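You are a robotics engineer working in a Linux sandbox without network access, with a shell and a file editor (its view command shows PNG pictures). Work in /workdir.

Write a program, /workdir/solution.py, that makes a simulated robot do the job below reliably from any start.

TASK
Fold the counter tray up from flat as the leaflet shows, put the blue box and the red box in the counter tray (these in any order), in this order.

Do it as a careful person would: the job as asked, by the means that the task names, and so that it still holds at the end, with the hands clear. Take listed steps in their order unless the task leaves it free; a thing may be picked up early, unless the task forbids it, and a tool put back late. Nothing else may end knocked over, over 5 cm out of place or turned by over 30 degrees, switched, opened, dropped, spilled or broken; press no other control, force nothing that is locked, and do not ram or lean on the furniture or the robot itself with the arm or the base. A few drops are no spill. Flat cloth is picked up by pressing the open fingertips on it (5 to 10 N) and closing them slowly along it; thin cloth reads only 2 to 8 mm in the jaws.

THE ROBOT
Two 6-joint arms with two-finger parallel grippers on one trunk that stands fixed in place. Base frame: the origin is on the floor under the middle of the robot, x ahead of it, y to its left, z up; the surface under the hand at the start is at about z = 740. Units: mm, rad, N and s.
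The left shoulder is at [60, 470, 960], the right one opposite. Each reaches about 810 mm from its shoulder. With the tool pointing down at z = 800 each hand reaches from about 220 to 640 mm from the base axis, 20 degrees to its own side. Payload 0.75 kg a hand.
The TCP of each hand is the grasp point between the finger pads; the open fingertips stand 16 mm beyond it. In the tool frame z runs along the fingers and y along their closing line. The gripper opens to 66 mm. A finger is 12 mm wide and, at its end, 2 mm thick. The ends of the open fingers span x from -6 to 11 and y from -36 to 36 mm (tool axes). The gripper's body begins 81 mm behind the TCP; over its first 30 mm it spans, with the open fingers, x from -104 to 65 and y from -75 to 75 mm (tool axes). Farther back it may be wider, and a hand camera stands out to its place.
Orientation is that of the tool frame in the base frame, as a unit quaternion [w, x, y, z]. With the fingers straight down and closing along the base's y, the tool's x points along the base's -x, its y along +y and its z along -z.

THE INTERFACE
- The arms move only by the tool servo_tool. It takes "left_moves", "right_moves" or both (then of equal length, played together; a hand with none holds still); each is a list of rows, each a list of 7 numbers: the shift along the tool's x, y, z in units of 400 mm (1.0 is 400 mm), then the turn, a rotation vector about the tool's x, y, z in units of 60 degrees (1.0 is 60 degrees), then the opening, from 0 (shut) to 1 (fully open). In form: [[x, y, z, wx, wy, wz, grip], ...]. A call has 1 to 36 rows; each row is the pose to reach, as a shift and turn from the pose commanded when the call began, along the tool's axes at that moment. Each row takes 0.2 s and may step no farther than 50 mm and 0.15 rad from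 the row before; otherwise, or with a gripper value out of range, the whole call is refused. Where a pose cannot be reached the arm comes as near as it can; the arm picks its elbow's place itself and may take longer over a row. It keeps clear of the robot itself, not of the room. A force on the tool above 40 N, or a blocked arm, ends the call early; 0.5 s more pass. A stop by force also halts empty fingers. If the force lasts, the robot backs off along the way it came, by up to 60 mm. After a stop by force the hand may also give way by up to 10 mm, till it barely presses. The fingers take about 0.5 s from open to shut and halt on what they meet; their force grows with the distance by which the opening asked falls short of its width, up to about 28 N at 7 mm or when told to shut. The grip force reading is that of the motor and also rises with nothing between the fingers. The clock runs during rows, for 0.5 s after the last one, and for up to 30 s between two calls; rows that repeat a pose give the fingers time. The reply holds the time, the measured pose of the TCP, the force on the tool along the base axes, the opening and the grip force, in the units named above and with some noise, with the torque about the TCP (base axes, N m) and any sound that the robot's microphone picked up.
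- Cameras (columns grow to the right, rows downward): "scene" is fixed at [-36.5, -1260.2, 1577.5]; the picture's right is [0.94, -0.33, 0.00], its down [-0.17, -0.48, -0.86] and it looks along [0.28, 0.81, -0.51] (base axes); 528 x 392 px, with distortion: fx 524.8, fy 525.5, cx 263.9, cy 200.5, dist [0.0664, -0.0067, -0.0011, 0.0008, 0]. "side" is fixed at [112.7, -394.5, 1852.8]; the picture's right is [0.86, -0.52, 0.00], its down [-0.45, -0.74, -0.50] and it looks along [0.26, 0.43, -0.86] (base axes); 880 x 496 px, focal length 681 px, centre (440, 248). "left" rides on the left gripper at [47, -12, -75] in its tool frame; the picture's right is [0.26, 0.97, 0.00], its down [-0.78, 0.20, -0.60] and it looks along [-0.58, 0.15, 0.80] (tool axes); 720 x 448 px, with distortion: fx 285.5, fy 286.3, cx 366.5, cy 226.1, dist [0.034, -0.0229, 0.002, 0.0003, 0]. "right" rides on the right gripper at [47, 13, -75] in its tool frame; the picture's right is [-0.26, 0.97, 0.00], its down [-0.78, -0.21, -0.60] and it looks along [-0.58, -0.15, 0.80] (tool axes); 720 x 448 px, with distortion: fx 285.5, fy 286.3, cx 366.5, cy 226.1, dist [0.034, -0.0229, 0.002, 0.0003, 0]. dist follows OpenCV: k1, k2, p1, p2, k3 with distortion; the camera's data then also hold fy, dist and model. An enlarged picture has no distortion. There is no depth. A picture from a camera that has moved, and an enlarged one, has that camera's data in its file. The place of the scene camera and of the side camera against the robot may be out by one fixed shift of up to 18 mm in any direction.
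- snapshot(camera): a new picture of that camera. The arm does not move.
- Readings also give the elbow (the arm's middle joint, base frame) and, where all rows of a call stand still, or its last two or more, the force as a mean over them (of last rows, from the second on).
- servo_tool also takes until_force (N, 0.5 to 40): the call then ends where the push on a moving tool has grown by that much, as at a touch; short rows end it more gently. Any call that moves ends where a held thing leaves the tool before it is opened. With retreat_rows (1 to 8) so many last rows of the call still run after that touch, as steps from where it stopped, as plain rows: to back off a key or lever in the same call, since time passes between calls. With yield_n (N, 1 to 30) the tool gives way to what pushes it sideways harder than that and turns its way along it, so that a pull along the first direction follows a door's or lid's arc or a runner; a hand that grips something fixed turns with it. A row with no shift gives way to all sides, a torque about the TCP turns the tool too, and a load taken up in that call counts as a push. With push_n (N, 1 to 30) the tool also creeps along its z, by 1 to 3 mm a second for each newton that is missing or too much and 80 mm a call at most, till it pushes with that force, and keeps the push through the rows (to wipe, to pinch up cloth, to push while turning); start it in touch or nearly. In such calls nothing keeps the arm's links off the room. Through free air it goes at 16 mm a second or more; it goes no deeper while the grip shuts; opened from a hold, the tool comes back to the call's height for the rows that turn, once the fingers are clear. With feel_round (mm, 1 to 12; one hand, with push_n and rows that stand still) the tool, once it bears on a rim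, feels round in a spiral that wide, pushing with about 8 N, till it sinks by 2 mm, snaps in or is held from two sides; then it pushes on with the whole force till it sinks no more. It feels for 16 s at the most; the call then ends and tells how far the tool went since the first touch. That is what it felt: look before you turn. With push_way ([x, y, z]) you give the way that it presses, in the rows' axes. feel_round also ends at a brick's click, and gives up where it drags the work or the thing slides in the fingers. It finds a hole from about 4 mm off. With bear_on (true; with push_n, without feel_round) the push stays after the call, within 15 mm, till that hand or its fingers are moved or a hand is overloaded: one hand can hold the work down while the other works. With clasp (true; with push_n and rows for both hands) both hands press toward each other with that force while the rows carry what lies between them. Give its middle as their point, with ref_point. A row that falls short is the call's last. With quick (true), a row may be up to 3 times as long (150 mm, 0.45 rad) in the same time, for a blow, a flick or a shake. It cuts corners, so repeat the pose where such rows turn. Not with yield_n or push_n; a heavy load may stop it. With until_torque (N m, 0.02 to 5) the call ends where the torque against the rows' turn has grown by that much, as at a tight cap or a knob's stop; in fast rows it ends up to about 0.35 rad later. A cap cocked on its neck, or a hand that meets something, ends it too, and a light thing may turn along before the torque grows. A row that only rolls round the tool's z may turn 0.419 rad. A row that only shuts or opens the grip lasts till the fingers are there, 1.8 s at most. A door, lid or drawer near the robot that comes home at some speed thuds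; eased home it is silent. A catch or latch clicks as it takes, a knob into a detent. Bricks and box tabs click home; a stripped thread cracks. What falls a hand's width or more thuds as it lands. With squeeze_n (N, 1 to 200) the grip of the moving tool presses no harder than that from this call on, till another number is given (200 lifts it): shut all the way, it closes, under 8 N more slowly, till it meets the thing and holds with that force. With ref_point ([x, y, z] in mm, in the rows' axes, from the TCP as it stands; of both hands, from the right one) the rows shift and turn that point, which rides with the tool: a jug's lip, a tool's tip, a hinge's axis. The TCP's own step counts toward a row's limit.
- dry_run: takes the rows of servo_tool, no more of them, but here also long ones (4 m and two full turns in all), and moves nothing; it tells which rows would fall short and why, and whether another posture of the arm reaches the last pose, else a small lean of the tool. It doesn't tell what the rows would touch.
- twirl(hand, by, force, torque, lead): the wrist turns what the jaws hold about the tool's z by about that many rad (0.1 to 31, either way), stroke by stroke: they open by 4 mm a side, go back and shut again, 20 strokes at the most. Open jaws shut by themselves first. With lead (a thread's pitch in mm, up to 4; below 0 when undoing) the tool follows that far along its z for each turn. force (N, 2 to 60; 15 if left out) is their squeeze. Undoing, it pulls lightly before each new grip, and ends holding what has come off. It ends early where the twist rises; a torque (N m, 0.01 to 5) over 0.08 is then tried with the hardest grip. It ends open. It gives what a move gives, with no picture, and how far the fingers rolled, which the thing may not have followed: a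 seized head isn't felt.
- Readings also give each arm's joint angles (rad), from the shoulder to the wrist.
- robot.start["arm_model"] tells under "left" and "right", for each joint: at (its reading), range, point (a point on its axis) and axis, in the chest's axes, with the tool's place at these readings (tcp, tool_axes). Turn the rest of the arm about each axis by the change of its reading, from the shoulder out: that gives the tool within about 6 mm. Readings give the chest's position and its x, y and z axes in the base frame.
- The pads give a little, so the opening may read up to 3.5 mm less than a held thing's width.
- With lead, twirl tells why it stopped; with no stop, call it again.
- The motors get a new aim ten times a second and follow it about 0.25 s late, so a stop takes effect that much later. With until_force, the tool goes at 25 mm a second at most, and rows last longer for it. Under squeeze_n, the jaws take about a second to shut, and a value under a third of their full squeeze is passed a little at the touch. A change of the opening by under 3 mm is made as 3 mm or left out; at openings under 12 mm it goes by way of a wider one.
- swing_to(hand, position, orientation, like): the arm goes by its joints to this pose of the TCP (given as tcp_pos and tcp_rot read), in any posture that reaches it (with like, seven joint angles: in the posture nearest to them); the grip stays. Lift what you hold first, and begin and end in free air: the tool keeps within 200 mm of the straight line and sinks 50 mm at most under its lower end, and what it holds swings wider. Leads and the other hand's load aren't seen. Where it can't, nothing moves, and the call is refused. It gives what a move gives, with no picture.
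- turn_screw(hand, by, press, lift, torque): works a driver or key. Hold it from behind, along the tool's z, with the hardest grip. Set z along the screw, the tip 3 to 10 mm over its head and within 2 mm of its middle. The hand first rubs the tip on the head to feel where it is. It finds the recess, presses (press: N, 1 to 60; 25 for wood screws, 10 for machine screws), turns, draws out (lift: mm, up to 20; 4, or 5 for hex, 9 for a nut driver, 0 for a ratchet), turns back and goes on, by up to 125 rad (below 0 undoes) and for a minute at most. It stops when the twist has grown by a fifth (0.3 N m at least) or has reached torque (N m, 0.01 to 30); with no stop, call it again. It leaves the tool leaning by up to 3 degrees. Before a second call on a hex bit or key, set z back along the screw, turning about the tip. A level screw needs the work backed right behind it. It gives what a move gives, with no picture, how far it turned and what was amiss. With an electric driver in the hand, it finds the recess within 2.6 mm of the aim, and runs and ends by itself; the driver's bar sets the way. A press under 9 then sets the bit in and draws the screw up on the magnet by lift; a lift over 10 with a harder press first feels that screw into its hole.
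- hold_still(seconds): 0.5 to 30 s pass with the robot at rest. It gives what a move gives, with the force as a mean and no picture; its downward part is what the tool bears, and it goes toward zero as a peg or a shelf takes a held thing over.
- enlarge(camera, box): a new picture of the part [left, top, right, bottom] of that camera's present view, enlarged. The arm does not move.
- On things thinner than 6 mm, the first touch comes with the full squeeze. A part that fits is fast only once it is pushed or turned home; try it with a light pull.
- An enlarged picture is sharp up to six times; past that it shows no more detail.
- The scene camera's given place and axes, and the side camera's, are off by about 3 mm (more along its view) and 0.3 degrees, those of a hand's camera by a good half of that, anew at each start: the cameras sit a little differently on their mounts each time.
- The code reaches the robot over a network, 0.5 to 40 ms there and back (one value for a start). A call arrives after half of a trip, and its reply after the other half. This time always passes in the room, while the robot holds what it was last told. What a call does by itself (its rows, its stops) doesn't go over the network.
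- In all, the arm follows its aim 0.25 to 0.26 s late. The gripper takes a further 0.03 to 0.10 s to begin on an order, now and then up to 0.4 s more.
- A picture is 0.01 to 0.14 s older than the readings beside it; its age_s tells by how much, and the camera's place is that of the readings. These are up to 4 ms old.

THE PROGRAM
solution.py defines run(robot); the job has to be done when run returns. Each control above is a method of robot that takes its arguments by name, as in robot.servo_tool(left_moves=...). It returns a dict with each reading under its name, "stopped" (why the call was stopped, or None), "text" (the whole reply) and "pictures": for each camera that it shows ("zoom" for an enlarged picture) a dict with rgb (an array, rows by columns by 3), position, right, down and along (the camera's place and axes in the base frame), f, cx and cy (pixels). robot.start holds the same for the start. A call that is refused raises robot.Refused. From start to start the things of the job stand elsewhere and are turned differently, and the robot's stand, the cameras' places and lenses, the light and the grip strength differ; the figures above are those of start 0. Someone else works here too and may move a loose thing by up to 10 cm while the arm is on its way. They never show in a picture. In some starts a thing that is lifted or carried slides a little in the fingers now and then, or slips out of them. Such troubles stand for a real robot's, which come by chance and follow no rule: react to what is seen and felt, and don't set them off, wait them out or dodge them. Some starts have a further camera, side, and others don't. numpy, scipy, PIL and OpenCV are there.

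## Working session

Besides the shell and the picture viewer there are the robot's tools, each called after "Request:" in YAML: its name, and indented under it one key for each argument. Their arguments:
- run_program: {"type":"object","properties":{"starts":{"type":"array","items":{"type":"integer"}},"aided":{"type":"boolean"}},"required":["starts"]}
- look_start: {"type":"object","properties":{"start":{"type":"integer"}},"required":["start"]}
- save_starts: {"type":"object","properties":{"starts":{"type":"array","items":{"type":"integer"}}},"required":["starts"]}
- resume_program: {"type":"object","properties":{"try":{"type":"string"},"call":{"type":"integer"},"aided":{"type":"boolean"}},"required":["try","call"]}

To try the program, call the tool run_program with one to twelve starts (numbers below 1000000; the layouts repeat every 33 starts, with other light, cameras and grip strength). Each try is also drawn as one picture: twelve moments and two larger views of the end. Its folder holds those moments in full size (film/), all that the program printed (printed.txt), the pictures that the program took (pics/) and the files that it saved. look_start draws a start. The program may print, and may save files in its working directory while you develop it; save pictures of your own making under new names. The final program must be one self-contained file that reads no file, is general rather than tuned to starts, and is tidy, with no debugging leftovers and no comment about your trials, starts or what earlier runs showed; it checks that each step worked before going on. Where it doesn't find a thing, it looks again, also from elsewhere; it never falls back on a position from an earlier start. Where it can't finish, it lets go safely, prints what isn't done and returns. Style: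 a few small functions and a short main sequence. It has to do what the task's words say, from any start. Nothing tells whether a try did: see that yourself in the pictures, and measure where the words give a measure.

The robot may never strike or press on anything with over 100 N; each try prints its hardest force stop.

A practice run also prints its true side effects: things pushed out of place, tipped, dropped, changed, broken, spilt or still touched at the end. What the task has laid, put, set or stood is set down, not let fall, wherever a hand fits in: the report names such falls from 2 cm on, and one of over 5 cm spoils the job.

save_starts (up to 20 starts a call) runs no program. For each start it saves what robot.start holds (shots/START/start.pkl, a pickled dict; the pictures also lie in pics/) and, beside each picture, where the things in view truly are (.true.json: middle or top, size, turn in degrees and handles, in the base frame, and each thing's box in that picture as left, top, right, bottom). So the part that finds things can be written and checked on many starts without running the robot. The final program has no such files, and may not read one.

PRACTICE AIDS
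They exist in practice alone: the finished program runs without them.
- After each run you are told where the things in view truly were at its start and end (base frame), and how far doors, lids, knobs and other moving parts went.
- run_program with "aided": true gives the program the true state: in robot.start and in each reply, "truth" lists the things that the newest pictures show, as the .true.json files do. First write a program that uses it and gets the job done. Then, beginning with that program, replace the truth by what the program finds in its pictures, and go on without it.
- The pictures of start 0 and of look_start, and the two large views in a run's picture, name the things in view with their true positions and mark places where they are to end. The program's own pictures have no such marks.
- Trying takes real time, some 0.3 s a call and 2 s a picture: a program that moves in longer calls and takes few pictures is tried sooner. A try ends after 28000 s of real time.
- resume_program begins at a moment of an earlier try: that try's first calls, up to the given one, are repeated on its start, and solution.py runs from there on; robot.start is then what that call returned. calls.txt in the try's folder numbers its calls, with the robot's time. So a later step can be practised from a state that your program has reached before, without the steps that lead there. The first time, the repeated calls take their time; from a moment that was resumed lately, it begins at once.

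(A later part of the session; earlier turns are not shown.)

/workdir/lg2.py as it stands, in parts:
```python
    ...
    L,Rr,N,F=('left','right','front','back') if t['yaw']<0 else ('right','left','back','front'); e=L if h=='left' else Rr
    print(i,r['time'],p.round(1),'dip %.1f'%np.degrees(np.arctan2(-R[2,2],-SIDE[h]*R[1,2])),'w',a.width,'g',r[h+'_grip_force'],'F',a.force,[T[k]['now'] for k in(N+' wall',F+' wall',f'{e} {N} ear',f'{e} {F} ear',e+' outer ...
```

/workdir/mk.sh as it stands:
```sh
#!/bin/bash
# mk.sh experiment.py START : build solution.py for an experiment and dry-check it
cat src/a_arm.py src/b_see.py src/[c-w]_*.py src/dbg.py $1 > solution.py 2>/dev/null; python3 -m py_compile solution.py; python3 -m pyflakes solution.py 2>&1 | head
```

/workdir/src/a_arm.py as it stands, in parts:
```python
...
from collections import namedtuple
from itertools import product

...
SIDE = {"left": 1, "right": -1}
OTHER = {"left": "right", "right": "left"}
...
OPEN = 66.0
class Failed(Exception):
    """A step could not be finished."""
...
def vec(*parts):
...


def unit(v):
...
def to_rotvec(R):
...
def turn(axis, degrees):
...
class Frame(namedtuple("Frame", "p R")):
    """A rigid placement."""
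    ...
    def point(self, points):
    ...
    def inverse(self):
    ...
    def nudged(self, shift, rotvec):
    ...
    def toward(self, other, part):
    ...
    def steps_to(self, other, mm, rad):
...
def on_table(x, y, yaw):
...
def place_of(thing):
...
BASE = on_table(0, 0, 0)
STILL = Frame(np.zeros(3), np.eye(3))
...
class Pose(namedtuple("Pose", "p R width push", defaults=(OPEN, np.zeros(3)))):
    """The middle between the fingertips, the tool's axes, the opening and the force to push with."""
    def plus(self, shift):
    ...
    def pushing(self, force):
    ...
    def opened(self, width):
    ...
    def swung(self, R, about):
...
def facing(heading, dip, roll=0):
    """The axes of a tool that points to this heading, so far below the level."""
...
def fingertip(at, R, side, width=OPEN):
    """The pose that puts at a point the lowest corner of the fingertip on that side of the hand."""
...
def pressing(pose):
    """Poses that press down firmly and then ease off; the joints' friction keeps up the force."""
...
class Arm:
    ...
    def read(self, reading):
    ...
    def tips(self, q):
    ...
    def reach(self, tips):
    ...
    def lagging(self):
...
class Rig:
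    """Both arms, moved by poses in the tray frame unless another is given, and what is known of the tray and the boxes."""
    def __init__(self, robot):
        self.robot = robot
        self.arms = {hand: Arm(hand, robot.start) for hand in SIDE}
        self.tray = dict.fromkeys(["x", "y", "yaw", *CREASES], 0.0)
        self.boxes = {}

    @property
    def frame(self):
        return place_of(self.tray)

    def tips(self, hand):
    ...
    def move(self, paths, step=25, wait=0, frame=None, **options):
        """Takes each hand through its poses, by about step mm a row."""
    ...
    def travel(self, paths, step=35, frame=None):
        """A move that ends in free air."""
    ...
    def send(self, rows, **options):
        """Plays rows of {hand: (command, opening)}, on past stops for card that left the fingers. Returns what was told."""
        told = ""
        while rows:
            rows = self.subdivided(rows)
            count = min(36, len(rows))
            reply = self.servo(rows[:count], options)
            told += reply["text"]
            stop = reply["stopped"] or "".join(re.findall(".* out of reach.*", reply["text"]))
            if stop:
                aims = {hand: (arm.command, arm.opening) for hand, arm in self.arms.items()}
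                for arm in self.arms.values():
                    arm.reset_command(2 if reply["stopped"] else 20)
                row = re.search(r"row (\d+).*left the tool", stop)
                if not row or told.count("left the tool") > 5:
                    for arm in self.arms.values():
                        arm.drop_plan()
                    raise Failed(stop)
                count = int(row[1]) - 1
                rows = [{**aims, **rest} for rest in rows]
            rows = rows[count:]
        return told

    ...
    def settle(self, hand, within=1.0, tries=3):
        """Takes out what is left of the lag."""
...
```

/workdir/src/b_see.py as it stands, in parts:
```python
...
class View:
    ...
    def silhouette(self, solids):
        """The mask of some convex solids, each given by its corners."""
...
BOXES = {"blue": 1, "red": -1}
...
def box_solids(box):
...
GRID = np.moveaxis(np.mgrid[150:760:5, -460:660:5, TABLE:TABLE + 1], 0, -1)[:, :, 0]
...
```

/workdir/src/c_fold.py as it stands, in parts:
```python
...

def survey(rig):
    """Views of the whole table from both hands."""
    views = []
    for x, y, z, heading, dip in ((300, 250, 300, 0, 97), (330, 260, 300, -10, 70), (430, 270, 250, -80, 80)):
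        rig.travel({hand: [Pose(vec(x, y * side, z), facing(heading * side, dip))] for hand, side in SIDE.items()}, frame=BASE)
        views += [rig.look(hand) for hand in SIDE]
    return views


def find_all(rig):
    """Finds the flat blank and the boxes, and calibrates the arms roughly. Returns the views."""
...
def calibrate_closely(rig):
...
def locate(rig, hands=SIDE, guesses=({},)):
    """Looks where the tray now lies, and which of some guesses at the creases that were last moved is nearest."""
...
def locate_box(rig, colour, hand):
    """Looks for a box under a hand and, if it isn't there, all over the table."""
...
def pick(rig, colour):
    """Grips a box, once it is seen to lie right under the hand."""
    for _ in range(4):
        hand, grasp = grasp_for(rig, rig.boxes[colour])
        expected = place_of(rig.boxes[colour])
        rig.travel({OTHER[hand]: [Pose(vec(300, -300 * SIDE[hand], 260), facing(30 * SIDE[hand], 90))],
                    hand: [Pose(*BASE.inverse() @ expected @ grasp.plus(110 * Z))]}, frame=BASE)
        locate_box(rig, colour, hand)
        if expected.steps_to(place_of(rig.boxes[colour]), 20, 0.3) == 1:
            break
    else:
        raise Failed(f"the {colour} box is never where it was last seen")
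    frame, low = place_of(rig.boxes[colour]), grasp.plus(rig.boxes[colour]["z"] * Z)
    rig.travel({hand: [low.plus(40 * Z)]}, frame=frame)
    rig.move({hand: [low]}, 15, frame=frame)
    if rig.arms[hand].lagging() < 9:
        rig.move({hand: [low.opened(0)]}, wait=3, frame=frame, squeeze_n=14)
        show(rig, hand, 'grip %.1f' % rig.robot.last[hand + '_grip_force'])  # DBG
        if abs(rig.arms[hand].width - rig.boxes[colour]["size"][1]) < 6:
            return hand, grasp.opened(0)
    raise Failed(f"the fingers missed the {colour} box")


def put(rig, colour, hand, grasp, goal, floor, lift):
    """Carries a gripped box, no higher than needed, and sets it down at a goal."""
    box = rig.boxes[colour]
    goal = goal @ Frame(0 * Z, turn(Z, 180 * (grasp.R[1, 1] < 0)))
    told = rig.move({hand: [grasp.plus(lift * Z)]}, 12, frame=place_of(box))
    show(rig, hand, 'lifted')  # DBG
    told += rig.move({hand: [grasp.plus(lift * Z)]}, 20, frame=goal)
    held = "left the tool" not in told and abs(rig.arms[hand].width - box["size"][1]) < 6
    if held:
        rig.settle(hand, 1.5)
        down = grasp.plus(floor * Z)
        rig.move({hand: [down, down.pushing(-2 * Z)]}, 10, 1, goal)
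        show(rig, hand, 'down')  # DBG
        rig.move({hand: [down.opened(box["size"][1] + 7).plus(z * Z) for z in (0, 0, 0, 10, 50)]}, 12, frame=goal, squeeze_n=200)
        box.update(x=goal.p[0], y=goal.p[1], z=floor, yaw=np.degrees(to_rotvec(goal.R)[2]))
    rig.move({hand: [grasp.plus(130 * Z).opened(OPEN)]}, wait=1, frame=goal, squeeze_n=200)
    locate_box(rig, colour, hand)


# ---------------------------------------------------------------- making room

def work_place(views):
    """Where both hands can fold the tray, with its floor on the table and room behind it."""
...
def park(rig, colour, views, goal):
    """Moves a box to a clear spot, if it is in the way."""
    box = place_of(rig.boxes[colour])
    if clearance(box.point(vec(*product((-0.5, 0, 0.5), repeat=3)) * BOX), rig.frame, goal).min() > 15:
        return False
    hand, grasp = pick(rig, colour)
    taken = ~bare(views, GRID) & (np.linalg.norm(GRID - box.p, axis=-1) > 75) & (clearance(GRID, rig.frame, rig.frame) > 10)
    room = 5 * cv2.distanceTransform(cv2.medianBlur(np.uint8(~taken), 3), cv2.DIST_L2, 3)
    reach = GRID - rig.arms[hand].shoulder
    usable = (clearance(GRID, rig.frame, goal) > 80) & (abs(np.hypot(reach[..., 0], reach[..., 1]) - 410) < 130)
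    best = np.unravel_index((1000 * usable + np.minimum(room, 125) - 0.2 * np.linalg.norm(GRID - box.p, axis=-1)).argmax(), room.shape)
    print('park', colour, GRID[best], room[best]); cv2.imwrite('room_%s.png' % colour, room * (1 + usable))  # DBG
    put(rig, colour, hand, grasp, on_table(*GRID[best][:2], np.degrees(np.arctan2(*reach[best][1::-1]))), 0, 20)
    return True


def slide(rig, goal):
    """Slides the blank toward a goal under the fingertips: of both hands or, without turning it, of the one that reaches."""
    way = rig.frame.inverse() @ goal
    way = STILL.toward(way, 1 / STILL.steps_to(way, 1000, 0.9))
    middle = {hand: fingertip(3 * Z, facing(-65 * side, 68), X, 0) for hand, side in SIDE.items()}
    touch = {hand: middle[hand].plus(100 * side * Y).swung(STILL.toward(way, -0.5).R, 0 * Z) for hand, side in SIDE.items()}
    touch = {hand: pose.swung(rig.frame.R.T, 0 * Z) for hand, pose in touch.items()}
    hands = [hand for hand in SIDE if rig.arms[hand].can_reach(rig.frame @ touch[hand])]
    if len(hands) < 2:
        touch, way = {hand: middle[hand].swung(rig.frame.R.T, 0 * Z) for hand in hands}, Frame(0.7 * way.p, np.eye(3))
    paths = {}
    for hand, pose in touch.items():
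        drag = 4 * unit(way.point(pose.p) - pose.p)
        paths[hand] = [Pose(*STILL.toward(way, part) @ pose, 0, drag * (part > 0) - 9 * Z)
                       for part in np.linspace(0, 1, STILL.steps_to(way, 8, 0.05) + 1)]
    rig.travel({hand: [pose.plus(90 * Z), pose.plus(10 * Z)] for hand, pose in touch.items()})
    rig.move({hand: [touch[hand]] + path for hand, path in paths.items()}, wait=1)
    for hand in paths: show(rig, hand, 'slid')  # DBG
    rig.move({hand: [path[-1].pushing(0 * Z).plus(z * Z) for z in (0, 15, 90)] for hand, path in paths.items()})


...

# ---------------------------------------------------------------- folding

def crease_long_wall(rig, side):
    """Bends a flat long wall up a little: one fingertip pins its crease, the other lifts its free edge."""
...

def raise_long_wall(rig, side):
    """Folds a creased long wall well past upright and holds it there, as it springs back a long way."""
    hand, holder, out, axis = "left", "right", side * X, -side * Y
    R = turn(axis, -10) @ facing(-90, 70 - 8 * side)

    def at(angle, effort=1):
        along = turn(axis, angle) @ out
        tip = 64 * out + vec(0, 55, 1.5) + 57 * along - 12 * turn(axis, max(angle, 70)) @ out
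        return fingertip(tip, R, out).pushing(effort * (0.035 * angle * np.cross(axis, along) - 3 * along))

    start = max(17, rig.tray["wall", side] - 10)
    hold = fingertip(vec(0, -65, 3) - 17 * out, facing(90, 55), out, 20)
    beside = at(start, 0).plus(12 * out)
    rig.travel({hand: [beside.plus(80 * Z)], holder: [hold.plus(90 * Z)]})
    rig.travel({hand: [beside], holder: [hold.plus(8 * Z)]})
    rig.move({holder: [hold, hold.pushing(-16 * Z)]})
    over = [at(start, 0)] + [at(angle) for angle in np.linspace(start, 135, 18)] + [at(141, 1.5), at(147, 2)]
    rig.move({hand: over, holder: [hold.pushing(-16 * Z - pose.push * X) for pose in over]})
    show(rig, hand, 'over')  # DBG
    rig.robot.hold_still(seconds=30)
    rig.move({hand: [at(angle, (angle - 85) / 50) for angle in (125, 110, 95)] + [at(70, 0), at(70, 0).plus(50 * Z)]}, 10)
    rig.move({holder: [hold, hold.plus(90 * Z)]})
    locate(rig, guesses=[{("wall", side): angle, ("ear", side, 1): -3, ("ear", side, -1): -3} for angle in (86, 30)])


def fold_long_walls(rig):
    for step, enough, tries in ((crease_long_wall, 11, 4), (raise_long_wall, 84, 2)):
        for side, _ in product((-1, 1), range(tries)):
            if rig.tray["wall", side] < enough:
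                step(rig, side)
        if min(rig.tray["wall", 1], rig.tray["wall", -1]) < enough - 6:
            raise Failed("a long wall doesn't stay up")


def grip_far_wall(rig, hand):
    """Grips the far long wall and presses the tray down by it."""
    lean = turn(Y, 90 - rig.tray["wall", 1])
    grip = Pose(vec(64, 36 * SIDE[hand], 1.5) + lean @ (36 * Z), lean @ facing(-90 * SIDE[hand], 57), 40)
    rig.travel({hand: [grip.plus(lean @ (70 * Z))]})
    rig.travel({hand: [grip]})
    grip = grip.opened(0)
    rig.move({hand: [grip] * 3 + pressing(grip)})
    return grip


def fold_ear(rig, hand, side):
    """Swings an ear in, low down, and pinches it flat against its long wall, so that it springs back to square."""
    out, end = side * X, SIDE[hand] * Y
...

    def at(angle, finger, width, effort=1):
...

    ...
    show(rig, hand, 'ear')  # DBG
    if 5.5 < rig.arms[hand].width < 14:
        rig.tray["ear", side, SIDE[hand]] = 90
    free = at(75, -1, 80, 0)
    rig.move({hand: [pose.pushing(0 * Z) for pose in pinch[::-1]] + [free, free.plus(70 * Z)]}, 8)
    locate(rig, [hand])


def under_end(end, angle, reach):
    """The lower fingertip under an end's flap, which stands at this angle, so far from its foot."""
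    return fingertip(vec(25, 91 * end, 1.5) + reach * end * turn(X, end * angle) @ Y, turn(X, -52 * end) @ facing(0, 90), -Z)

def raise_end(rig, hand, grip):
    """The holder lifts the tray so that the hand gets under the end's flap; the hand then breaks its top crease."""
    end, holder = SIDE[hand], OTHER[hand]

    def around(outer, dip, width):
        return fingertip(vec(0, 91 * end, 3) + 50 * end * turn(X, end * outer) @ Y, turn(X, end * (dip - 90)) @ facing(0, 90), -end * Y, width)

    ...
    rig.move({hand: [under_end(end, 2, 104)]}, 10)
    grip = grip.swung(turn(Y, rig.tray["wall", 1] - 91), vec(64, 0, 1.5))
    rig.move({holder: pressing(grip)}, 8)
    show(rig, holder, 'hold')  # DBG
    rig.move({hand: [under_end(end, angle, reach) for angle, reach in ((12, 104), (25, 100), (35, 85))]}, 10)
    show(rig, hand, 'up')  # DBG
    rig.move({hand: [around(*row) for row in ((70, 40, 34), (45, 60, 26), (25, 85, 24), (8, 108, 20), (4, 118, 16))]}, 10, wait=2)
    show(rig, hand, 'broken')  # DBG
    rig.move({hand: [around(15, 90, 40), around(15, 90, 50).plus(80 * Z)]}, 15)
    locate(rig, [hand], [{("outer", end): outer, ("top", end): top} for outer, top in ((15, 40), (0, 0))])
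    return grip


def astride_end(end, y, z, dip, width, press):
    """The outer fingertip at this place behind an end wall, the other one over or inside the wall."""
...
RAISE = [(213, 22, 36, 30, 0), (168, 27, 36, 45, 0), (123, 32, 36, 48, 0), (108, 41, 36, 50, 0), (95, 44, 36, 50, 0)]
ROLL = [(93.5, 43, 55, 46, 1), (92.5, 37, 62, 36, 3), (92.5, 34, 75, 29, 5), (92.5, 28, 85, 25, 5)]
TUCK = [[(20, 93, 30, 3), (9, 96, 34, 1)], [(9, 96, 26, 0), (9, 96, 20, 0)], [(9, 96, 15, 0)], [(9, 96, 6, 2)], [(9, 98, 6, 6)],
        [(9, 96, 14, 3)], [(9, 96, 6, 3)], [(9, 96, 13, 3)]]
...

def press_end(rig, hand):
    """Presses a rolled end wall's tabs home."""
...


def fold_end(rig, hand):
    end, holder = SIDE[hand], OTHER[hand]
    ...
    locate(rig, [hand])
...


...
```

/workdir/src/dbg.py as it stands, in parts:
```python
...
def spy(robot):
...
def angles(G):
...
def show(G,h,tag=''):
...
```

```bash
cd /workdir && cut -c1-140 runs/047_start31/printed.txt | head -60
```

```text
crease l 60,72,3 / 117,72,8 w57.6 err -2,0,-1 F 13,-7,11 N15 F20 L[0,0|0,0,0] R[0,0|0,0,0] @-9,0,2 -1 t0
crease l 62,71,4 / 105,72,35 w52.8 err -2,0,-1 F 8,-6,12 N15 F50 L[0,0|0,0,0] R[0,0|0,0,0] @-11,1,1 -2 t0
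crease l 63,71,5 / 113,71,19 w52.0 err -2,0,1 F -7,8,18 N15 F31 L[0,0|0,0,0] R[0,0|0,0,0] @-12,1,2 -2 t0
#10 m0.004  6.6 -0.6 0.2 wa-+4
over l -30,56,24 / 35,55,34 w66.0 err -4,0,-3 F -9,10,17 N141 F23 L[-10,0|0,0,0] R[-10,0|0,0,0] @-2,3,1 -4 t0
#20 m0.004  7.0 -0.2 -0.5
over l -32,60,37 / 33,60,27 w66.0 err 7,5,0 F 10,-2,11 N87 F137 L[-13,-4|0,0,0] R[-13,-4|0,0,0] @-11,4,1 -1 t0
#30 m0.004  6.6 0.1 -0.4
#35 m0.004  7.1 -0.9 0.3
ear l 58,59,10 / 65,59,10 w7.2 err -2,4,1 F -15,16,9 N87 F84 L[-13,172|0,0,0] R[-13,-1|0,0,0] @-8,-1,2 1 t0
#43 m0.005  7.0 -0.7 0.3
ear l -63,58,9 / -56,58,9 w6.8 err 4,3,0 F 5,0,7 N90 F84 L[172,92|0,0,0] R[-13,-1|0,0,0] @-6,1,1 0 t0
#51 m0.005  6.8 0.6 -0.1
hold r 63,-42,33 / 62,-42,33 w1.6 err -1,-2,-1 F 4,2,10 N84 F90 L[93,92|6,3,2] R[-13,-1|0,0,0] @-7,-2,2 0 t0
up l 25,123,97 / 24,163,47 w64.4 err -1,2,-4 F -1,4,-5 N84 F90 L[93,92|29,8,6] R[-13,-1|0,0,0] @-7,-2,2 0 t0
broken l 1,142,8 / 1,156,15 w15.2 err 1,1,1 F -6,10,4 N84 F90 L[93,92|6,87,12] R[-13,-1|0,0,0] @-8,-2,1 0 t0
#62 m0.004  7.4 -1.0 0.2
roll l 0,55,70 / 0,94,42 w48.0 err 0,0,0 F -3,4,-2 N84 F90 L[93,92|90,71,4] R[-13,-1|0,0,0] @-7,1,2 0 t0
roll l 1,60,56 / 1,93,38 w37.6 err 0,0,1 F -4,5,6 N85 F90 L[92,93|90,90,10] R[-13,-1|0,0,0] @-7,1,1 0 t0
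roll l 0,63,42 / 0,91,34 w28.4 err 0,-2,0 F -6,7,6 N86 F90 L[91,92|90,100,34] R[-13,-1|0,0,0] @-6,0,1 1 t0
roll l -1,68,29 / -1,91,27 w23.6 err -1,-1,-2 F -6,7,5 N86 F90 L[90,90|89,98,57] R[-13,-1|0,0,0] @-6,-1,1 1 t0
rock l 1,58,7 / 0,92,10 w34.4 err 1,-1,1 F -7,11,5 N86 F90 L[90,90|89,98,57] R[-13,-1|0,0,0] @-6,-1,1 1 t0
rock l 1,70,8 / 1,90,10 w20.8 err 1,-3,1 F 6,-10,-3 N86 F90 L[90,91|89,78,91] R[-13,-1|1,0,0] @-6,-2,1 1 t0
   >> stopped in row 3 (left hand): the held thing left the tool; the commanded pose is now the measured one
rock l 1,77,9 / 1,91,10 w14.0 err 2,-1,2 F 8,-10,-6 N86 F91 L[90,90|90,71,105] R[-13,-1|1,0,0] @-6,-1,2 1 t1
rock l 1,82,11 / 1,91,12 w9.2 err 1,-3,3 F 8,-12,1 N86 F91 L[90,90|90,69,111] R[-13,-1|1,0,0] @-6,0,3 1 t1
rock l 1,83,11 / 1,93,12 w9.6 err 1,-2,3 F -7,10,2 N86 F91 L[90,90|90,71,109] R[-13,-1|1,0,0] @-6,0,3 1 t1
rock l -1,79,8 / -1,92,10 w13.6 err -1,0,1 F 7,-9,-5 N86 F90 L[90,90|90,78,101] R[-13,-1|1,0,0] @-6,0,2 0 t0
rock l -1,82,10 / -1,91,10 w8.8 err -1,-3,1 F 8,-11,1 N86 F90 L[90,90|90,78,102] R[-13,-1|1,0,0] @-6,0,2 0 t0
rock l 0,78,12 / 0,92,13 w13.6 err 0,-1,4 F -9,13,2 N86 F90 L[90,90|90,79,100] R[-13,-1|1,0,0] @-6,0,2 0 t0
#82 m0.004  6.9 -0.8 0.2 to+-27 in+-55
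   >> heard: click, click
pressed l -18,85,60 / 22,85,61 w40.0 err 2,0,-1 F 3,-1,28 N88 F90 L[90,90|90,92,89] R[-13,-1|1,0,0] @-7,1,2 0 t0
#90 m0.003  6.9 0.1 0.1 to+-39 in+-43
ear r 64,-56,7 / 57,-56,7 w7.2 err -3,-1,-2 F -15,-14,6 N88 F91 L[90,90|90,91,88] R[-13,172|0,0,0] @-7,1,2 0 t0
#98 m0.004  7.1 0.4 0.2 to+-39 in+-43
ear r -56,-58,8 / -63,-58,8 w6.8 err 4,-3,-1 F 4,-4,8 N91 F91 L[90,90|90,91,88] R[172,91|0,0,0] @-4,2,1 1 t0
#106 m0.004  5.6 -1.0 0.1 to+-39 in+-43 wa-+3
hold l 64,39,35 / 66,39,36 w1.6 err 2,-1,1 F -1,1,14 N90 F91 L[90,90|90,91,88] R[92,91|6,3,2] @-6,1,2 1 t0
up r 24,-163,46 / 24,-123,96 w64.4 err -2,-2,-5 F -2,-4,-5 N90 F91 L[90,90|90,91,88] R[92,91|29,7,6] @-6,1,2 1 t0
broken r 2,-156,16 / 2,-143,8 w15.2 err 2,-1,2 F -10,-15,5 N90 F91 L[90,90|90,91,88] R[92,91|5,88,12] @-6,1,2 1 t0
#117 m0.005  6.7 -1.0 0.1 to+-39 in+-43
roll r 1,-93,45 / 0,-56,71 w45.6 err 1,0,2 F -7,-6,3 N90 F91 L[90,90|90,91,88] R[92,92|89,71,5] @-7,1,1 1 t0
roll r 0,-92,37 / 0,-60,54 w36.0 err 0,1,0 F -6,-7,4 N90 F91 L[90,90|90,91,88] R[92,92|90,97,8] @-7,1,1 1 t0
roll r 1,-91,35 / 1,-65,42 w27.6 err 1,0,1 F -5,-7,7 N90 F91 L[90,90|90,91,88] R[92,91|90,100,34] @-7,1,1 1 t0
roll r -1,-91,25 / -1,-67,27 w24.8 err -1,1,-4 F -6,-9,4 N90 F91 L[90,90|90,91,88] R[90,90|89,98,57] @-7,2,1 1 t0
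rock r 0,-92,9 / 0,-59,6 w33.6 err 0,0,0 F -7,-11,3 N90 F91 L[90,90|90,91,88] R[90,90|89,98,57] @-7,2,1 1 t0
rock r 0,-90,9 / 0,-70,7 w20.4 err 0,2,0 F 11,13,-5 N90 F91 L[90,90|90,91,88] R[90,90|89,78,92] @-6,3,1 0 t0
   >> stopped in row 3 (right hand): the held thing left the tool; the commanded pose is now the measured one
rock r 0,-91,9 / 0,-77,8 w13.6 err 0,1,0 F 8,13,-8 N90 F91 L[90,90|90,91,88] R[90,90|90,70,106] @-6,3,2 0 t0
rock r -1,-91,9 / -1,-83,8 w8.8 err -1,3,0 F 13,16,-2 N90 F91 L[90,90|90,91,88] R[90,90|90,68,112] @-7,2,2 1 t0
rock r -1,-92,10 / -1,-83,9 w9.2 err -1,2,1 F -8,-11,3 N90 F91 L[90,90|90,91,88] R[90,90|90,70,110] @-7,2,3 1 t1
rock r -1,-91,9 / -1,-78,8 w13.6 err -1,1,0 F 9,11,-5 N90 F91 L[90,90|90,91,88] R[90,90|90,70,109] @-6,2,2 1 t0
rock r -1,-90,9 / -1,-81,8 w9.2 err -1,4,0 F 12,15,-2 N90 F91 L[90,90|90,91,88] R[90,90|90,68,112] @-6,3,2 1 t0
rock r -1,-90,12 / -1,-77,11 w13.6 err -1,2,3 F -10,-13,1 N90 F91 L[90,90|90,91,88] R[90,90|90,70,108] @-6,3,2 1 t0
#137 m0.004  6.4 0.7 0.1 to+-39 in+-43 to--25 in--63
pressed r 22,-87,63 / -18,-87,63 w40.0 err 2,-2,2 F 4,2,34 N90 F91 L[90,90|90,91,88] R[90,90|90,70,108] @-6,-1,1 1 t0
#143 m0.005  6.6 1.5 -0.3 to+-39 in+-43 to--25 in--63
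box m0.009
#145 blue  blue 7,-1,0
```

View /workdir/runs/047_start31/film.png

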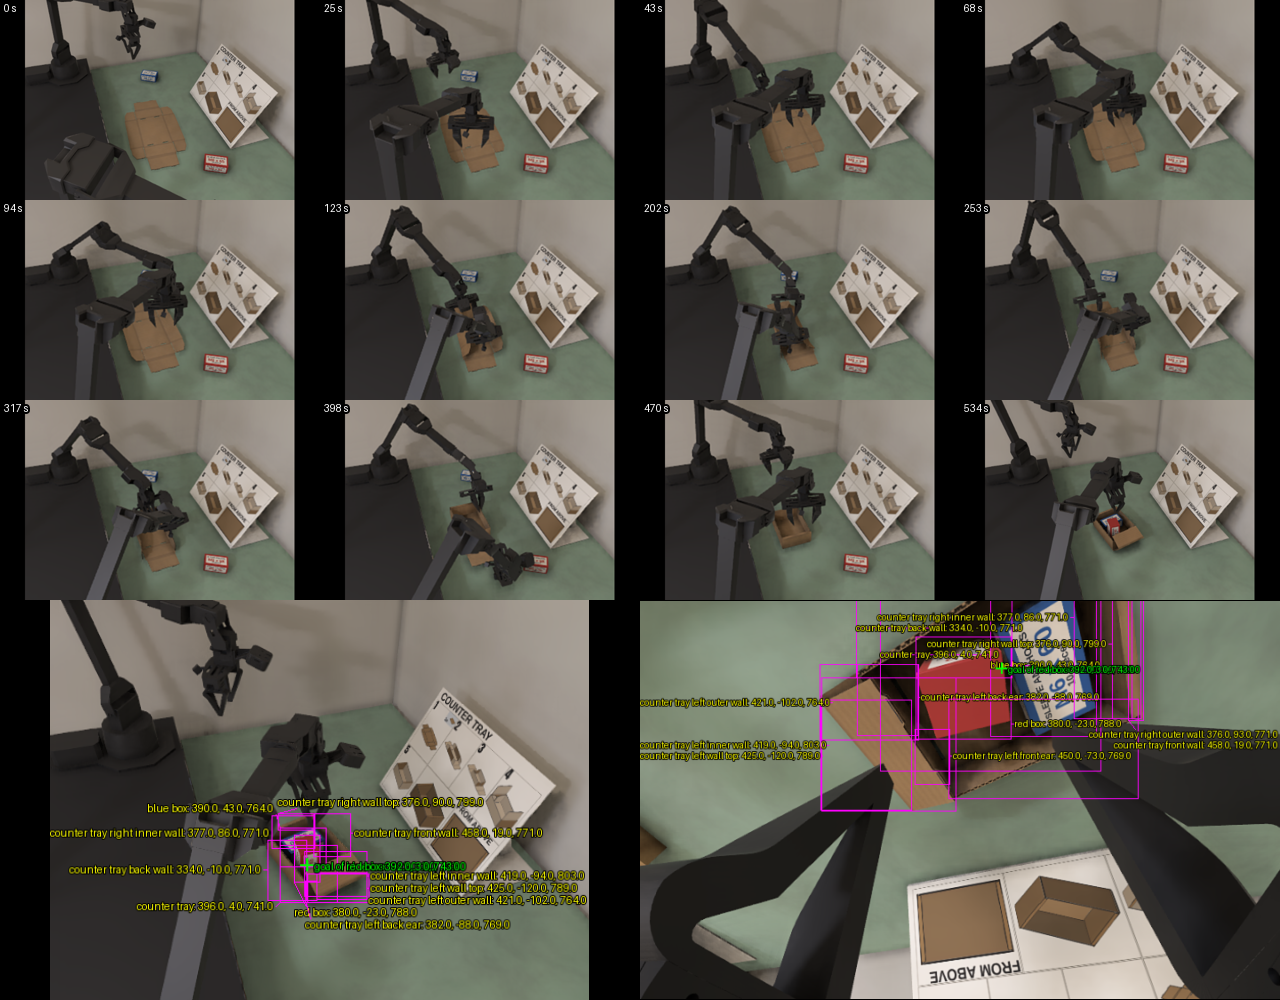

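```bash
cd /workdir
sed -i "s/,t\['tilt'\])/,t['tilt'],'tab',(lambda a:np.round([91+np.cos(a)@[58,6.5,58],.6+np.sin(a)@[58,6.5,58]],2))(np.radians(np.cumsum([T[e+k]['now'] for k in(' outer wall',' wall top',' inner wall')]))))/" lg2.py; python3 lg2.py 047 left 69 85 | cut -c1-170; python3 lg2.py 047 right 124 141 | cut -c1-170
```

```text
69 316.7 [ 0.6 74.9  8.5] dip 95.8 w 34.4 g 2.0 F [-6.7 11.1  4.8] [86.4, 90.2, 89.5, 89.5, 89.0, 98.0, 57.2] 0 tab [60.32  5.58]
70 318.1 [ 1.1 80.   8.8] dip 95.6 w 20.8 g 4.3 F [ 6.5 -9.9 -2.8] [86.4, 90.2, 90.3, 90.7, 89.2, 78.5, 90.6] 0 tab [73.7   3.18]
71 319.3 [ 1.2 83.7  8.8] dip 95.7 w 14.0 g 4.2 F [-4.5  4.2  0.3] [86.4, 90.3, 89.7, 89.6, 89.6, 70.7, 105.0] 0 tab [80.53  2.98]
72 320.3 [ 1.6 83.6  9.8] dip 95.6 w 14.0 g 4.5 F [ 8.  -9.9 -6.2] [86.4, 90.9, 89.7, 89.6, 89.6, 70.6, 105.1] 1 tab [80.54  3.  ]
73 321.4 [ 1.  86.3 11.6] dip 95.5 w 9.2 g 16.3 F [  8.4 -11.8   0.9] [86.4, 91.1, 89.8, 89.8, 90.3, 69.2, 110.8] 1 tab [84.91  2.88]
74 322.7 [ 0.9 87.8 11.6] dip 97.4 w 9.6 g 17.8 F [-7.3 10.2  1.5] [86.4, 91.1, 90.0, 90.0, 90.4, 71.0, 109.0] 1 tab [84.84  2.67]
75 324.0 [-0.9 85.7  9.2] dip 96.0 w 13.6 g 1.3 F [ 7.5 -8.9 -5. ] [86.4, 90.3, 89.6, 89.6, 89.6, 77.8, 101.3] 0 tab [83.75  2.03]
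76 325.1 [-0.5 86.7 10. ] dip 95.4 w 8.8 g 21.4 F [  8.5 -11.1   0.7] [86.4, 90.2, 89.9, 89.8, 90.3, 78.3, 102.0] 0 tab [84.93  1.89]
77 326.3 [ 0.  85.2 12.6] dip 95.7 w 13.6 g 1.8 F [-8.9 12.5  1.8] [86.4, 90.2, 89.6, 89.6, 89.6, 78.6, 100.5] 0 tab [83.73  1.94]
78 328.0 [ 0.6 84.  96.9] dip 89.2 w 30.4 g 0.0 F [-1.3  1.8 -5.4] [86.4, 90.3, 89.6, 89.6, 89.6, 78.8, 100.4] 0 tab [83.82  1.92]
79 329.5 [ 1.2 83.3 98.5] dip 89.1 w 30.4 g 0.1 F [ 0.8 -0.8 -5. ] [86.4, 90.3, 89.6, 89.6, 89.6, 78.8, 100.3] 0 tab [83.72  1.92]
80 332.7 [ -0.1 169.6 205.6] dip 89.3 w 63.6 g 0.0 F [ 6.9 -7.9 -0.8] [86.4, 90.3, 89.6, 89.6, 89.6, 78.8, 100.3] 0 tab [83.72  1.92]
83 336.5 [ 1.5 87.1 72.7] dip 91.8 w 40.4 g 0.1 F [ 1.3 -1.   3.1] [86.4, 90.3, 89.6, 89.6, 89.6, 78.8, 100.3] 0 tab [83.72  1.92]
84 338.4 [ 1.8 86.9 60.4] dip 91.8 w 40.0 g 0.0 F [ 3.5 -0.5 28.3] [88.0, 90.2, 90.0, 90.0, 90.4, 91.6, 88.9] 0 tab [85.01  0.38]
85 339.8 [  0.   86.8 110.7] dip 92.1 w 40.4 g 0.0 F [-1.5  0.6 -4.8] [88.0, 90.2, 89.5, 89.6, 89.5, 91.0, 88.3] 0 tab [83.79  0.55]
124 445.1 [ -0.4 -75.3   7.3] dip 96.1 w 33.6 g 1.9 F [ -6.9 -11.3   3. ] [90.5, 90.8, 89.9, 89.9, 89.3, 98.1, 57.4] 0 tab [60.57  5.28]
125 446.5 [ -0.2 -80.2   8.1] dip 95.8 w 20.4 g 3.0 F [10.5 13.6 -5.2] [90.5, 90.9, 90.0, 90.0, 89.1, 77.5, 92.3] 0 tab [74.42  3.18]
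126 447.7 [  0.9 -83.8   7.7] dip 96.1 w 13.6 g 4.0 F [ 0.  -0.4  2.3] [90.5, 90.9, 89.8, 89.7, 89.7, 70.5, 106.0] 0 tab [81.34  2.93]
127 448.4 [  0.2 -84.    8.4] dip 95.9 w 13.6 g 3.4 F [ 7.9 12.7 -7.8] [90.5, 90.9, 89.6, 89.6, 89.7, 70.5, 106.0] 0 tab [81.34  2.93]
128 449.6 [ -1.  -86.9   8.7] dip 95.7 w 8.8 g 19.9 F [12.3 16.4 -1.7] [90.5, 90.9, 89.8, 89.8, 90.3, 68.3, 111.7] 0 tab [84.95  2.97]
129 450.9 [ -0.7 -87.1   9.6] dip 97.4 w 9.2 g 21.3 F [ -7.4 -11.6   2.8] [90.5, 91.0, 89.9, 89.9, 90.4, 70.2, 109.9] 1 tab [84.97  2.76]
130 452.2 [ -0.9 -84.5   8.4] dip 95.8 w 13.6 g 1.3 F [ 8.7 10.9 -5.3] [90.5, 90.9, 89.6, 89.6, 89.9, 69.5, 109.1] 0 tab [83.5   2.91]
131 453.4 [ -1.4 -85.8   8.4] dip 95.6 w 9.2 g 13.4 F [11.5 15.3 -1.5] [90.5, 91.0, 89.8, 89.8, 90.3, 68.5, 111.5] 0 tab [84.94  2.95]
132 454.5 [ -1.3 -83.6  11.3] dip 95.6 w 13.6 g 0.8 F [ -9.4 -13.4   0.9] [90.5, 91.0, 89.6, 89.6, 89.8, 69.8, 108.2] 0 tab [82.88  2.91]
133 456.2 [ -0.8 -83.8  95.8] dip 89.2 w 30.4 g 0.1 F [-1.3 -1.6 -5.4] [90.5, 91.0, 89.6, 89.6, 89.8, 69.8, 108.2] 0 tab [82.88  2.91]
134 457.7 [ -0.1 -82.9  97.7] dip 89.1 w 30.4 g 0.0 F [-0.6  0.  -5.8] [90.5, 91.0, 89.6, 89.6, 89.8, 69.8, 108.1] 0 tab [82.78  2.91]
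135 460.9 [  -4.1 -168.1  206.1] dip 89.3 w 63.2 g 0.1 F [8.3 7.6 0. ] [90.5, 91.0, 89.6, 89.6, 89.8, 69.8, 108.1] 0 tab [82.78  2.91]
138 464.8 [  1.5 -88.8  72.2] dip 92.1 w 39.6 g 0.1 F [2.3 3.7 3.9] [90.5, 91.0, 89.6, 89.6, 89.8, 69.8, 108.1] 0 tab [82.78  2.91]
139 466.7 [  2.  -88.6  63. ] dip 92.0 w 40.0 g 0.0 F [ 3.7  2.  34.5] [90.5, 91.0, 89.7, 89.7, 90.1, 70.2, 107.7] 0 tab [82.76  2.83]
140 468.0 [  0.6 -87.9 109.3] dip 92.3 w 39.6 g 0.0 F [-0.6 -1.7 -4.8] [90.5, 91.0, 89.6, 89.6, 89.8, 70.0, 107.9] 0 tab [82.77  2.89]
141 469.5 [  -3.7 -170.2  199.8] dip 90.0 w 65.6 g 0.0 F [ 8.7  9.7 -0.4] [90.5, 91.0, 89.6, 89.6, 89.8, 70.0, 107.9] 0 tab [82.77  2.89]
```

```bash
cd /workdir
cp src/c_fold.py c_fold_v3.py
python3 - <<'E'
s=open('src/a_arm.py').read()
s=s.replace('''        self.boxes = {}

''','''        self.boxes = {}
        self.work_place = None
        self.clicks = 0

''',1)
s=s.replace('''        for arm in self.arms.values():
            arm.read(reply)
        return reply
''','''        self.clicks += reply["text"].count("click")
        for arm in self.arms.values():
            arm.read(reply)
        return reply
''')
open('src/a_arm.py','w').write(s)

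s=open('src/c_fold.py').read()
a=s.index('def put('); b=s.index('# ---------------------------------------------------------------- making room')
s=s[:a]+'''def carry(rig, colour, hand, grasp, goal, height):
    """Takes a gripped box to a height over a goal."""
    rig.move({hand: [grasp.plus(height * Z).pushing(3 * Z)]}, 16, frame=goal)
    rig.settle(hand, 2)
    show(rig, hand, 'carried')  # DBG
    if abs(rig.arms[hand].width - rig.boxes[colour]["size"][1]) > 6:
        rig.held = None
        raise Failed(f"the {colour} box has slipped out of the fingers")


def set_down(rig, colour, hand, grasp, goal, floor):
    """Lowers a gripped box till it stands, and lets go of it."""
    box, down = rig.boxes[colour], grasp.plus(floor * Z)
    rig.move({hand: [down.pushing(3 * Z), down, down.pushing(-2 * Z)]}, 10, 1, goal)
    show(rig, hand, 'down')  # DBG
    if rig.arms[hand].lagging() > 20:
        raise Failed(f"something is in the way of the {colour} box")
    rig.held = None
    box.update(x=goal.p[0], y=goal.p[1], z=floor, yaw=np.degrees(to_rotvec(goal.R)[2]))
    rig.move({hand: [down.opened(box["size"][1] + 7).plus(z * Z) for z in (0, 0, 0, 10, 50)]}, 12, frame=goal, squeeze_n=200)
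    rig.move({hand: [grasp.plus(130 * Z).opened(OPEN)]}, wait=1, frame=goal)
    locate_box(rig, colour, hand)


def either_way(goal, grasp):
    """A box's goal, turned half round if the hand holds the box that way."""
    return goal @ Frame(0 * Z, turn(Z, 180 * (grasp.R[1, 1] < 0)))


def in_tray(rig, colour):
    corners = rig.frame.inverse().point(box_solids(rig.boxes[colour])[0])
    return (np.abs(corners[:, :2]) < (68, 89)).all()


def load(rig, colour):
    """Sets a box down in its half of the tray."""
    align(rig, 60, 0.5)
    hand, grasp = pick(rig, colour)
    carry(rig, colour, hand, grasp, place_of(rig.boxes[colour]), 80)
    for _ in range(2):
        locate(rig, [OTHER[hand]])
        goal = either_way(rig.frame.nudged(33 * BOXES[colour] * Y, 0 * Z), grasp)
        carry(rig, colour, hand, grasp, goal, 80)
    set_down(rig, colour, hand, grasp, goal, 3)
    locate(rig)
    if not in_tray(rig, colour):
        raise Failed(f"the {colour} box isn't in the tray")


'''+s[b:]
s=s.replace('''            return hand, grasp.opened(0)
''','''            rig.held = colour, hand, grasp.opened(0)
            return hand, grasp.opened(0)
''')
s=s.replace('''    put(rig, colour, hand, grasp, on_table(*GRID[best][:2], np.degrees(np.arctan2(*reach[best][1::-1]))), 0, 20)
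''','''    spot = either_way(on_table(*GRID[best][:2], np.degrees(np.arctan2(*reach[best][1::-1]))), grasp)
    for place in (place_of(rig.boxes[colour]), spot):
        carry(rig, colour, hand, grasp, place, 18)
    set_down(rig, colour, hand, grasp, spot, 0)
''')
a=s.index('def slide('); b=s.index('# ---------------------------------------------------------------- folding')
s=s[:a]+'''def slide(rig):
    """Slides the tray toward the work place under the fingertips of the nearer hand."""
    way = rig.frame.inverse() @ rig.work_place
    way = STILL.toward(way, 1 / STILL.steps_to(way, 1000, 0.9))
    hand = "left" if rig.tray["y"] > 0 else "right"
    x, y, _ = rig.frame.toward(rig.frame @ way, 0.5).inverse().point(rig.arms[hand].shoulder)
    touch = fingertip(3 * Z, facing(np.degrees(np.arctan2(-y, -x)), 76), X, 0)
    path = [Pose(*STILL.toward(way, part) @ touch, 56, 5 * unit(way.p) * (part > 0) - 14 * Z)
            for part in np.linspace(0, 1, STILL.steps_to(way, 8, 0.05) + 1)]
    first, last = path[0].pushing(0 * Z), path[-1].pushing(0 * Z)
    rig.travel({hand: [first.plus(90 * Z), first.plus(10 * Z)], OTHER[hand]: [aside(rig, OTHER[hand])]})
    rig.move({hand: [first] + path}, wait=1)
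    show(rig, hand, 'slid')  # DBG
    rig.move({hand: [last.plus(z * Z) for z in (0, 15, 90)]})


def align(rig, mm=14, rad=0.15):
    """Looks at the tray and, if it has strayed, slides it back."""
    for _ in range(4):
        locate(rig)
        if rig.frame.steps_to(rig.work_place, mm, rad) == 1:
            return
        slide(rig)
    raise Failed("the tray doesn't get back to the work place")


def make_room(rig):
    """Clears the boxes out of the way, slides the blank to the work place and calibrates the arms on it."""
    views = find_all(rig)
    rig.work_place = work_place(views)
    for _ in range(8):
        if not any([park(rig, colour, views, rig.work_place) for colour in BOXES]):
            locate(rig)
            if rig.frame.steps_to(rig.work_place, 8, 0.07) == 1:
                return calibrate_closely(rig)
            slide(rig)
    raise Failed("the blank doesn't get to the work place")


'''+s[b:]
s=s.replace('''def survey(rig):''','''def aside(rig, hand):
    """Where an idle hand waits."""
    return Pose(*rig.frame.inverse() @ BASE @ Frame(vec(300, 300 * SIDE[hand], 260), facing(-30 * SIDE[hand], 90)))


def survey(rig):''')
s=s.replace('''        rig.travel({OTHER[hand]: [Pose(vec(300, -300 * SIDE[hand], 260), facing(30 * SIDE[hand], 90))],
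                    hand: [Pose(*BASE.inverse() @ expected @ grasp.plus(110 * Z))]}, frame=BASE)
''','''        rig.travel({hand: [Pose(*rig.frame.inverse() @ expected @ grasp.plus(110 * Z))], OTHER[hand]: [aside(rig, OTHER[hand])]})
''')
s=s.replace("def raise_long_wall(rig, side):","def raise_long_wall(rig, side, force):").replace("[at(141, 1.5), at(147, 2)]","[at(141, 1.5), at(147, force)]")
a=s.index('def fold_long_walls('); b=s.index('def grip_far_wall')
s=s[:a]+'''def fold_long_walls(rig):
    align(rig)
    for side, _ in product((-1, 1), range(5)):
        if rig.tray["wall", side] < 12:
            crease_long_wall(rig, side)
    for (side, enough), force in product(((-1, 86), (1, 82)), (2.2, 3.2, 4.2)):
        if 8 < rig.tray["wall", side] < enough:
            raise_long_wall(rig, side, force)
    if min(rig.tray["wall", 1], rig.tray["wall", -1]) < 75:
        raise Failed("a long wall doesn't stay up")


'''+s[b:]
a=s.index('TUCK = '); b=s.index('def press_end')
s=s[:a]+'''TUCK = [(92.5, 20, 93, 30, 3), (92.5, 10, 96, 34, 1), (92.5, 10, 96, 20, 0), (92.5, 12, 92, 15, 0)]
ROCK = [(92.5, 14, 84, 14, 0), (92.5, 14, 84, 5, 1), (92.5, 14, 97, 5, 6), (92.5, 14, 97, 14, 3)]
LEAVE = [(102, 14, 90, 30, 0), (102, 90, 90, 30, 0)]


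def roll_end(rig, hand):
    """Rolls the inner wall over the ears. Rocking the hand while it pinches the double wall draws the tabs into their slots."""
    def along(rows, step, wait=0):
        rig.move({hand: [astride_end(SIDE[hand], *row) for row in rows]}, step, wait)

    clicks, start = rig.clicks, astride_end(SIDE[hand], *RAISE[0]).pushing(0 * Z)
    rig.travel({hand: [start.plus(80 * Z), start]}, 25)
    along(RAISE + ROLL, 7)
    show(rig, hand, 'roll')  # DBG
    if rig.arms[hand].lagging() > 12:
        along((RAISE + ROLL)[:1:-1], 15)
        raise Failed("the inner wall doesn't go down")
    along(TUCK, 6)
    for _ in range(4):
        for row in ROCK:
            along([row], 6, 1)
        show(rig, hand, 'rock')  # DBG
        if rig.clicks > clicks:
            break
    along(LEAVE, 20)


'''+s[b:]
s=s.replace('''    grip = grip.swung(turn(Y, rig.tray["wall", 1] - 91), vec(64, 0, 1.5))
    rig.move({holder: pressing(grip)}, 8)
    show(rig, holder, 'hold')  # DBG
''','''    hold_upright(rig, holder)
''').replace("    show(rig, hand, 'up')  # DBG\n","").replace("(0, 0))])\n    return grip\n","(0, 0))])\n")
a=s.index('def grip_far_wall'); b=s.index('def fold_ear')
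s=s[:a]+'''def on_far_wall(hand, angle, width=0, height=36):
    lean = turn(Y, 90 - angle)
    return Pose(vec(64, 36 * SIDE[hand], 1.5) + lean @ (height * Z), lean @ facing(-90 * SIDE[hand], 57), width)


def grip_far_wall(rig, hand):
    """Grips the far long wall and presses the tray down by it."""
    angle = rig.tray["wall", 1]
    rig.travel({hand: [on_far_wall(hand, angle, 40, 106)]})
    rig.travel({hand: [on_far_wall(hand, angle, 40)]})
    rig.move({hand: [on_far_wall(hand, angle)] * 3 + pressing(on_far_wall(hand, angle))})
    if not 0.8 < rig.arms[hand].width < 6:
        raise Failed("the fingers missed the long wall")


def hold_upright(rig, hand):
    """Upright, the gripped wall backs the end wall, and its ear is low enough for the roll."""
    rig.move({hand: pressing(on_far_wall(hand, 91))}, 8)
    rig.tray["wall", 1] = 90


'''+s[b:]
s=s.replace("def raise_end(rig, hand, grip):","def raise_end(rig, hand):").replace("    end, holder = SIDE[hand], OTHER[hand]\n\n    def around","    end, holder = SIDE[hand], OTHER[hand]\n    grip = on_far_wall(holder, rig.tray[\"wall\", 1])\n\n    def around")
a=s.index('def fold_end(')
s=s[:a]+'''def locate_end(rig, end):
    """Looks whether an end is flat, creased, sprung open or rolled."""
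    shapes = ((0, 0, 0), (15, 40, 0), (50, 45, 60), (90, 90, 90))
    locate(rig, guesses=[{("outer", end): outer, ("top", end): top, ("inner", end): inner} for outer, top, inner in shapes])


def fold_end(rig, hand):
    end, holder, clicks = SIDE[hand], OTHER[hand], rig.clicks
    if rig.tray["ear", 1, end] > 70:
        locate_end(rig, end)
    align(rig)
    grip_far_wall(rig, holder)
    locate(rig, [hand])
    for side in (1, -1):
        if rig.tray["ear", side, end] < 70:
            fold_ear(rig, hand, side)
    if rig.tray["outer", end] + rig.tray["top", end] < 35:
        raise_end(rig, hand)
    else:
        hold_upright(rig, holder)
    roll_end(rig, hand)
    rig.move({holder: [on_far_wall(holder, 90, 20, height) for height in (36, 36, 106)]})
    locate_end(rig, end)
    if rig.tray["outer", end] > 80:
        press_end(rig, hand)
    if rig.clicks == clicks:
        raise Failed("the tabs didn't click home")
    rig.tray.update({(crease, end): 90 for crease in ("outer", "top", "inner")})


# ---------------------------------------------------------------- the job

def let_go(rig):
    """Puts a held box back, loosens both grips and lifts the hands clear."""
    with suppress(Failed):
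        if rig.held:
            box = rig.boxes[rig.held[0]]
            carry(rig, *rig.held, rig.arms[rig.held[1]].tips(rig.arms[rig.held[1]].q) @ Frame(*rig.held[2][:2]).inverse(), 30)
            carry(rig, *rig.held, place_of(box), 80)
            set_down(rig, *rig.held, place_of(box), box["z"])
    for hand, _ in product(SIDE, range(3)):
        here = Pose(*rig.tips(hand), min(OPEN, rig.arms[hand].width + 12))
        if here.p[2] < 110 and not rig.held:
            with suppress(Failed):
                rig.move({hand: [here, here, here.plus((130 - here.p[2]) * Z)]}, 15, squeeze_n=200)


def attempt(rig, step, *args):
    for _ in range(TRIES):
        try:
            step(rig, *args)
            return True
        except Failed as trouble:
            print(trouble)
            let_go(rig)
    return False


STEPS = {"lay out the blank": (make_room,), "fold up the long walls": (fold_long_walls,),
         "fold the left end": (fold_end, "left"), "fold the right end": (fold_end, "right"),
         "put in the blue box": (load, "blue"), "put in the red box": (load, "red")}
TRIES = 4


def run(robot):
    rig, to_do = Rig(robot), list(STEPS)
    rig = spy(robot)  # DBG
    while to_do and attempt(rig, *STEPS[to_do[0]]):
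        to_do.pop(0)
    print("Not done: " + ", ".join(to_do) if to_do else "The tray is folded and both boxes are in it.")
'''
s=s.replace('''    if 5.5 < rig.arms[hand].width < 14:
        rig.tray["ear", side, SIDE[hand]] = 90
''','''    caught = 5 < rig.arms[hand].width < 14
''').replace('''[free, free.plus(70 * Z)]}, 8)
    locate(rig, [hand])
''','''[free, free.plus(70 * Z)]}, 8)
    if not caught:
        raise Failed("the fingers missed an ear")
    rig.tray["ear", side, SIDE[hand]] = 90
    locate(rig, [hand])
''').replace('''for outer, top in ((15, 40), (0, 0))])
''','''for outer, top in ((15, 40), (0, 0))])
    if rig.tray["outer", end] + rig.tray["top", end] < 35:
        raise Failed("the end's flap doesn't come up")
''')
open('src/c_fold.py','w').write(s)
s=open('src/a_arm.py').read()
s=s.replace("from itertools import product","from contextlib import suppress\nfrom itertools import product").replace("self.work_place = None","self.work_place = self.held = None")
open('src/a_arm.py','w').write(s)
E
cat > e17.py <<'E'
TRIES=2
def exp(G):
    for k,st in STEPS.items():
        if not attempt(G,*st): print('NOT DONE',k); return
    print('DONE',angles(G))
E
./mk.sh e17.py
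```

```text
python3.13: No module named pyflakes
```

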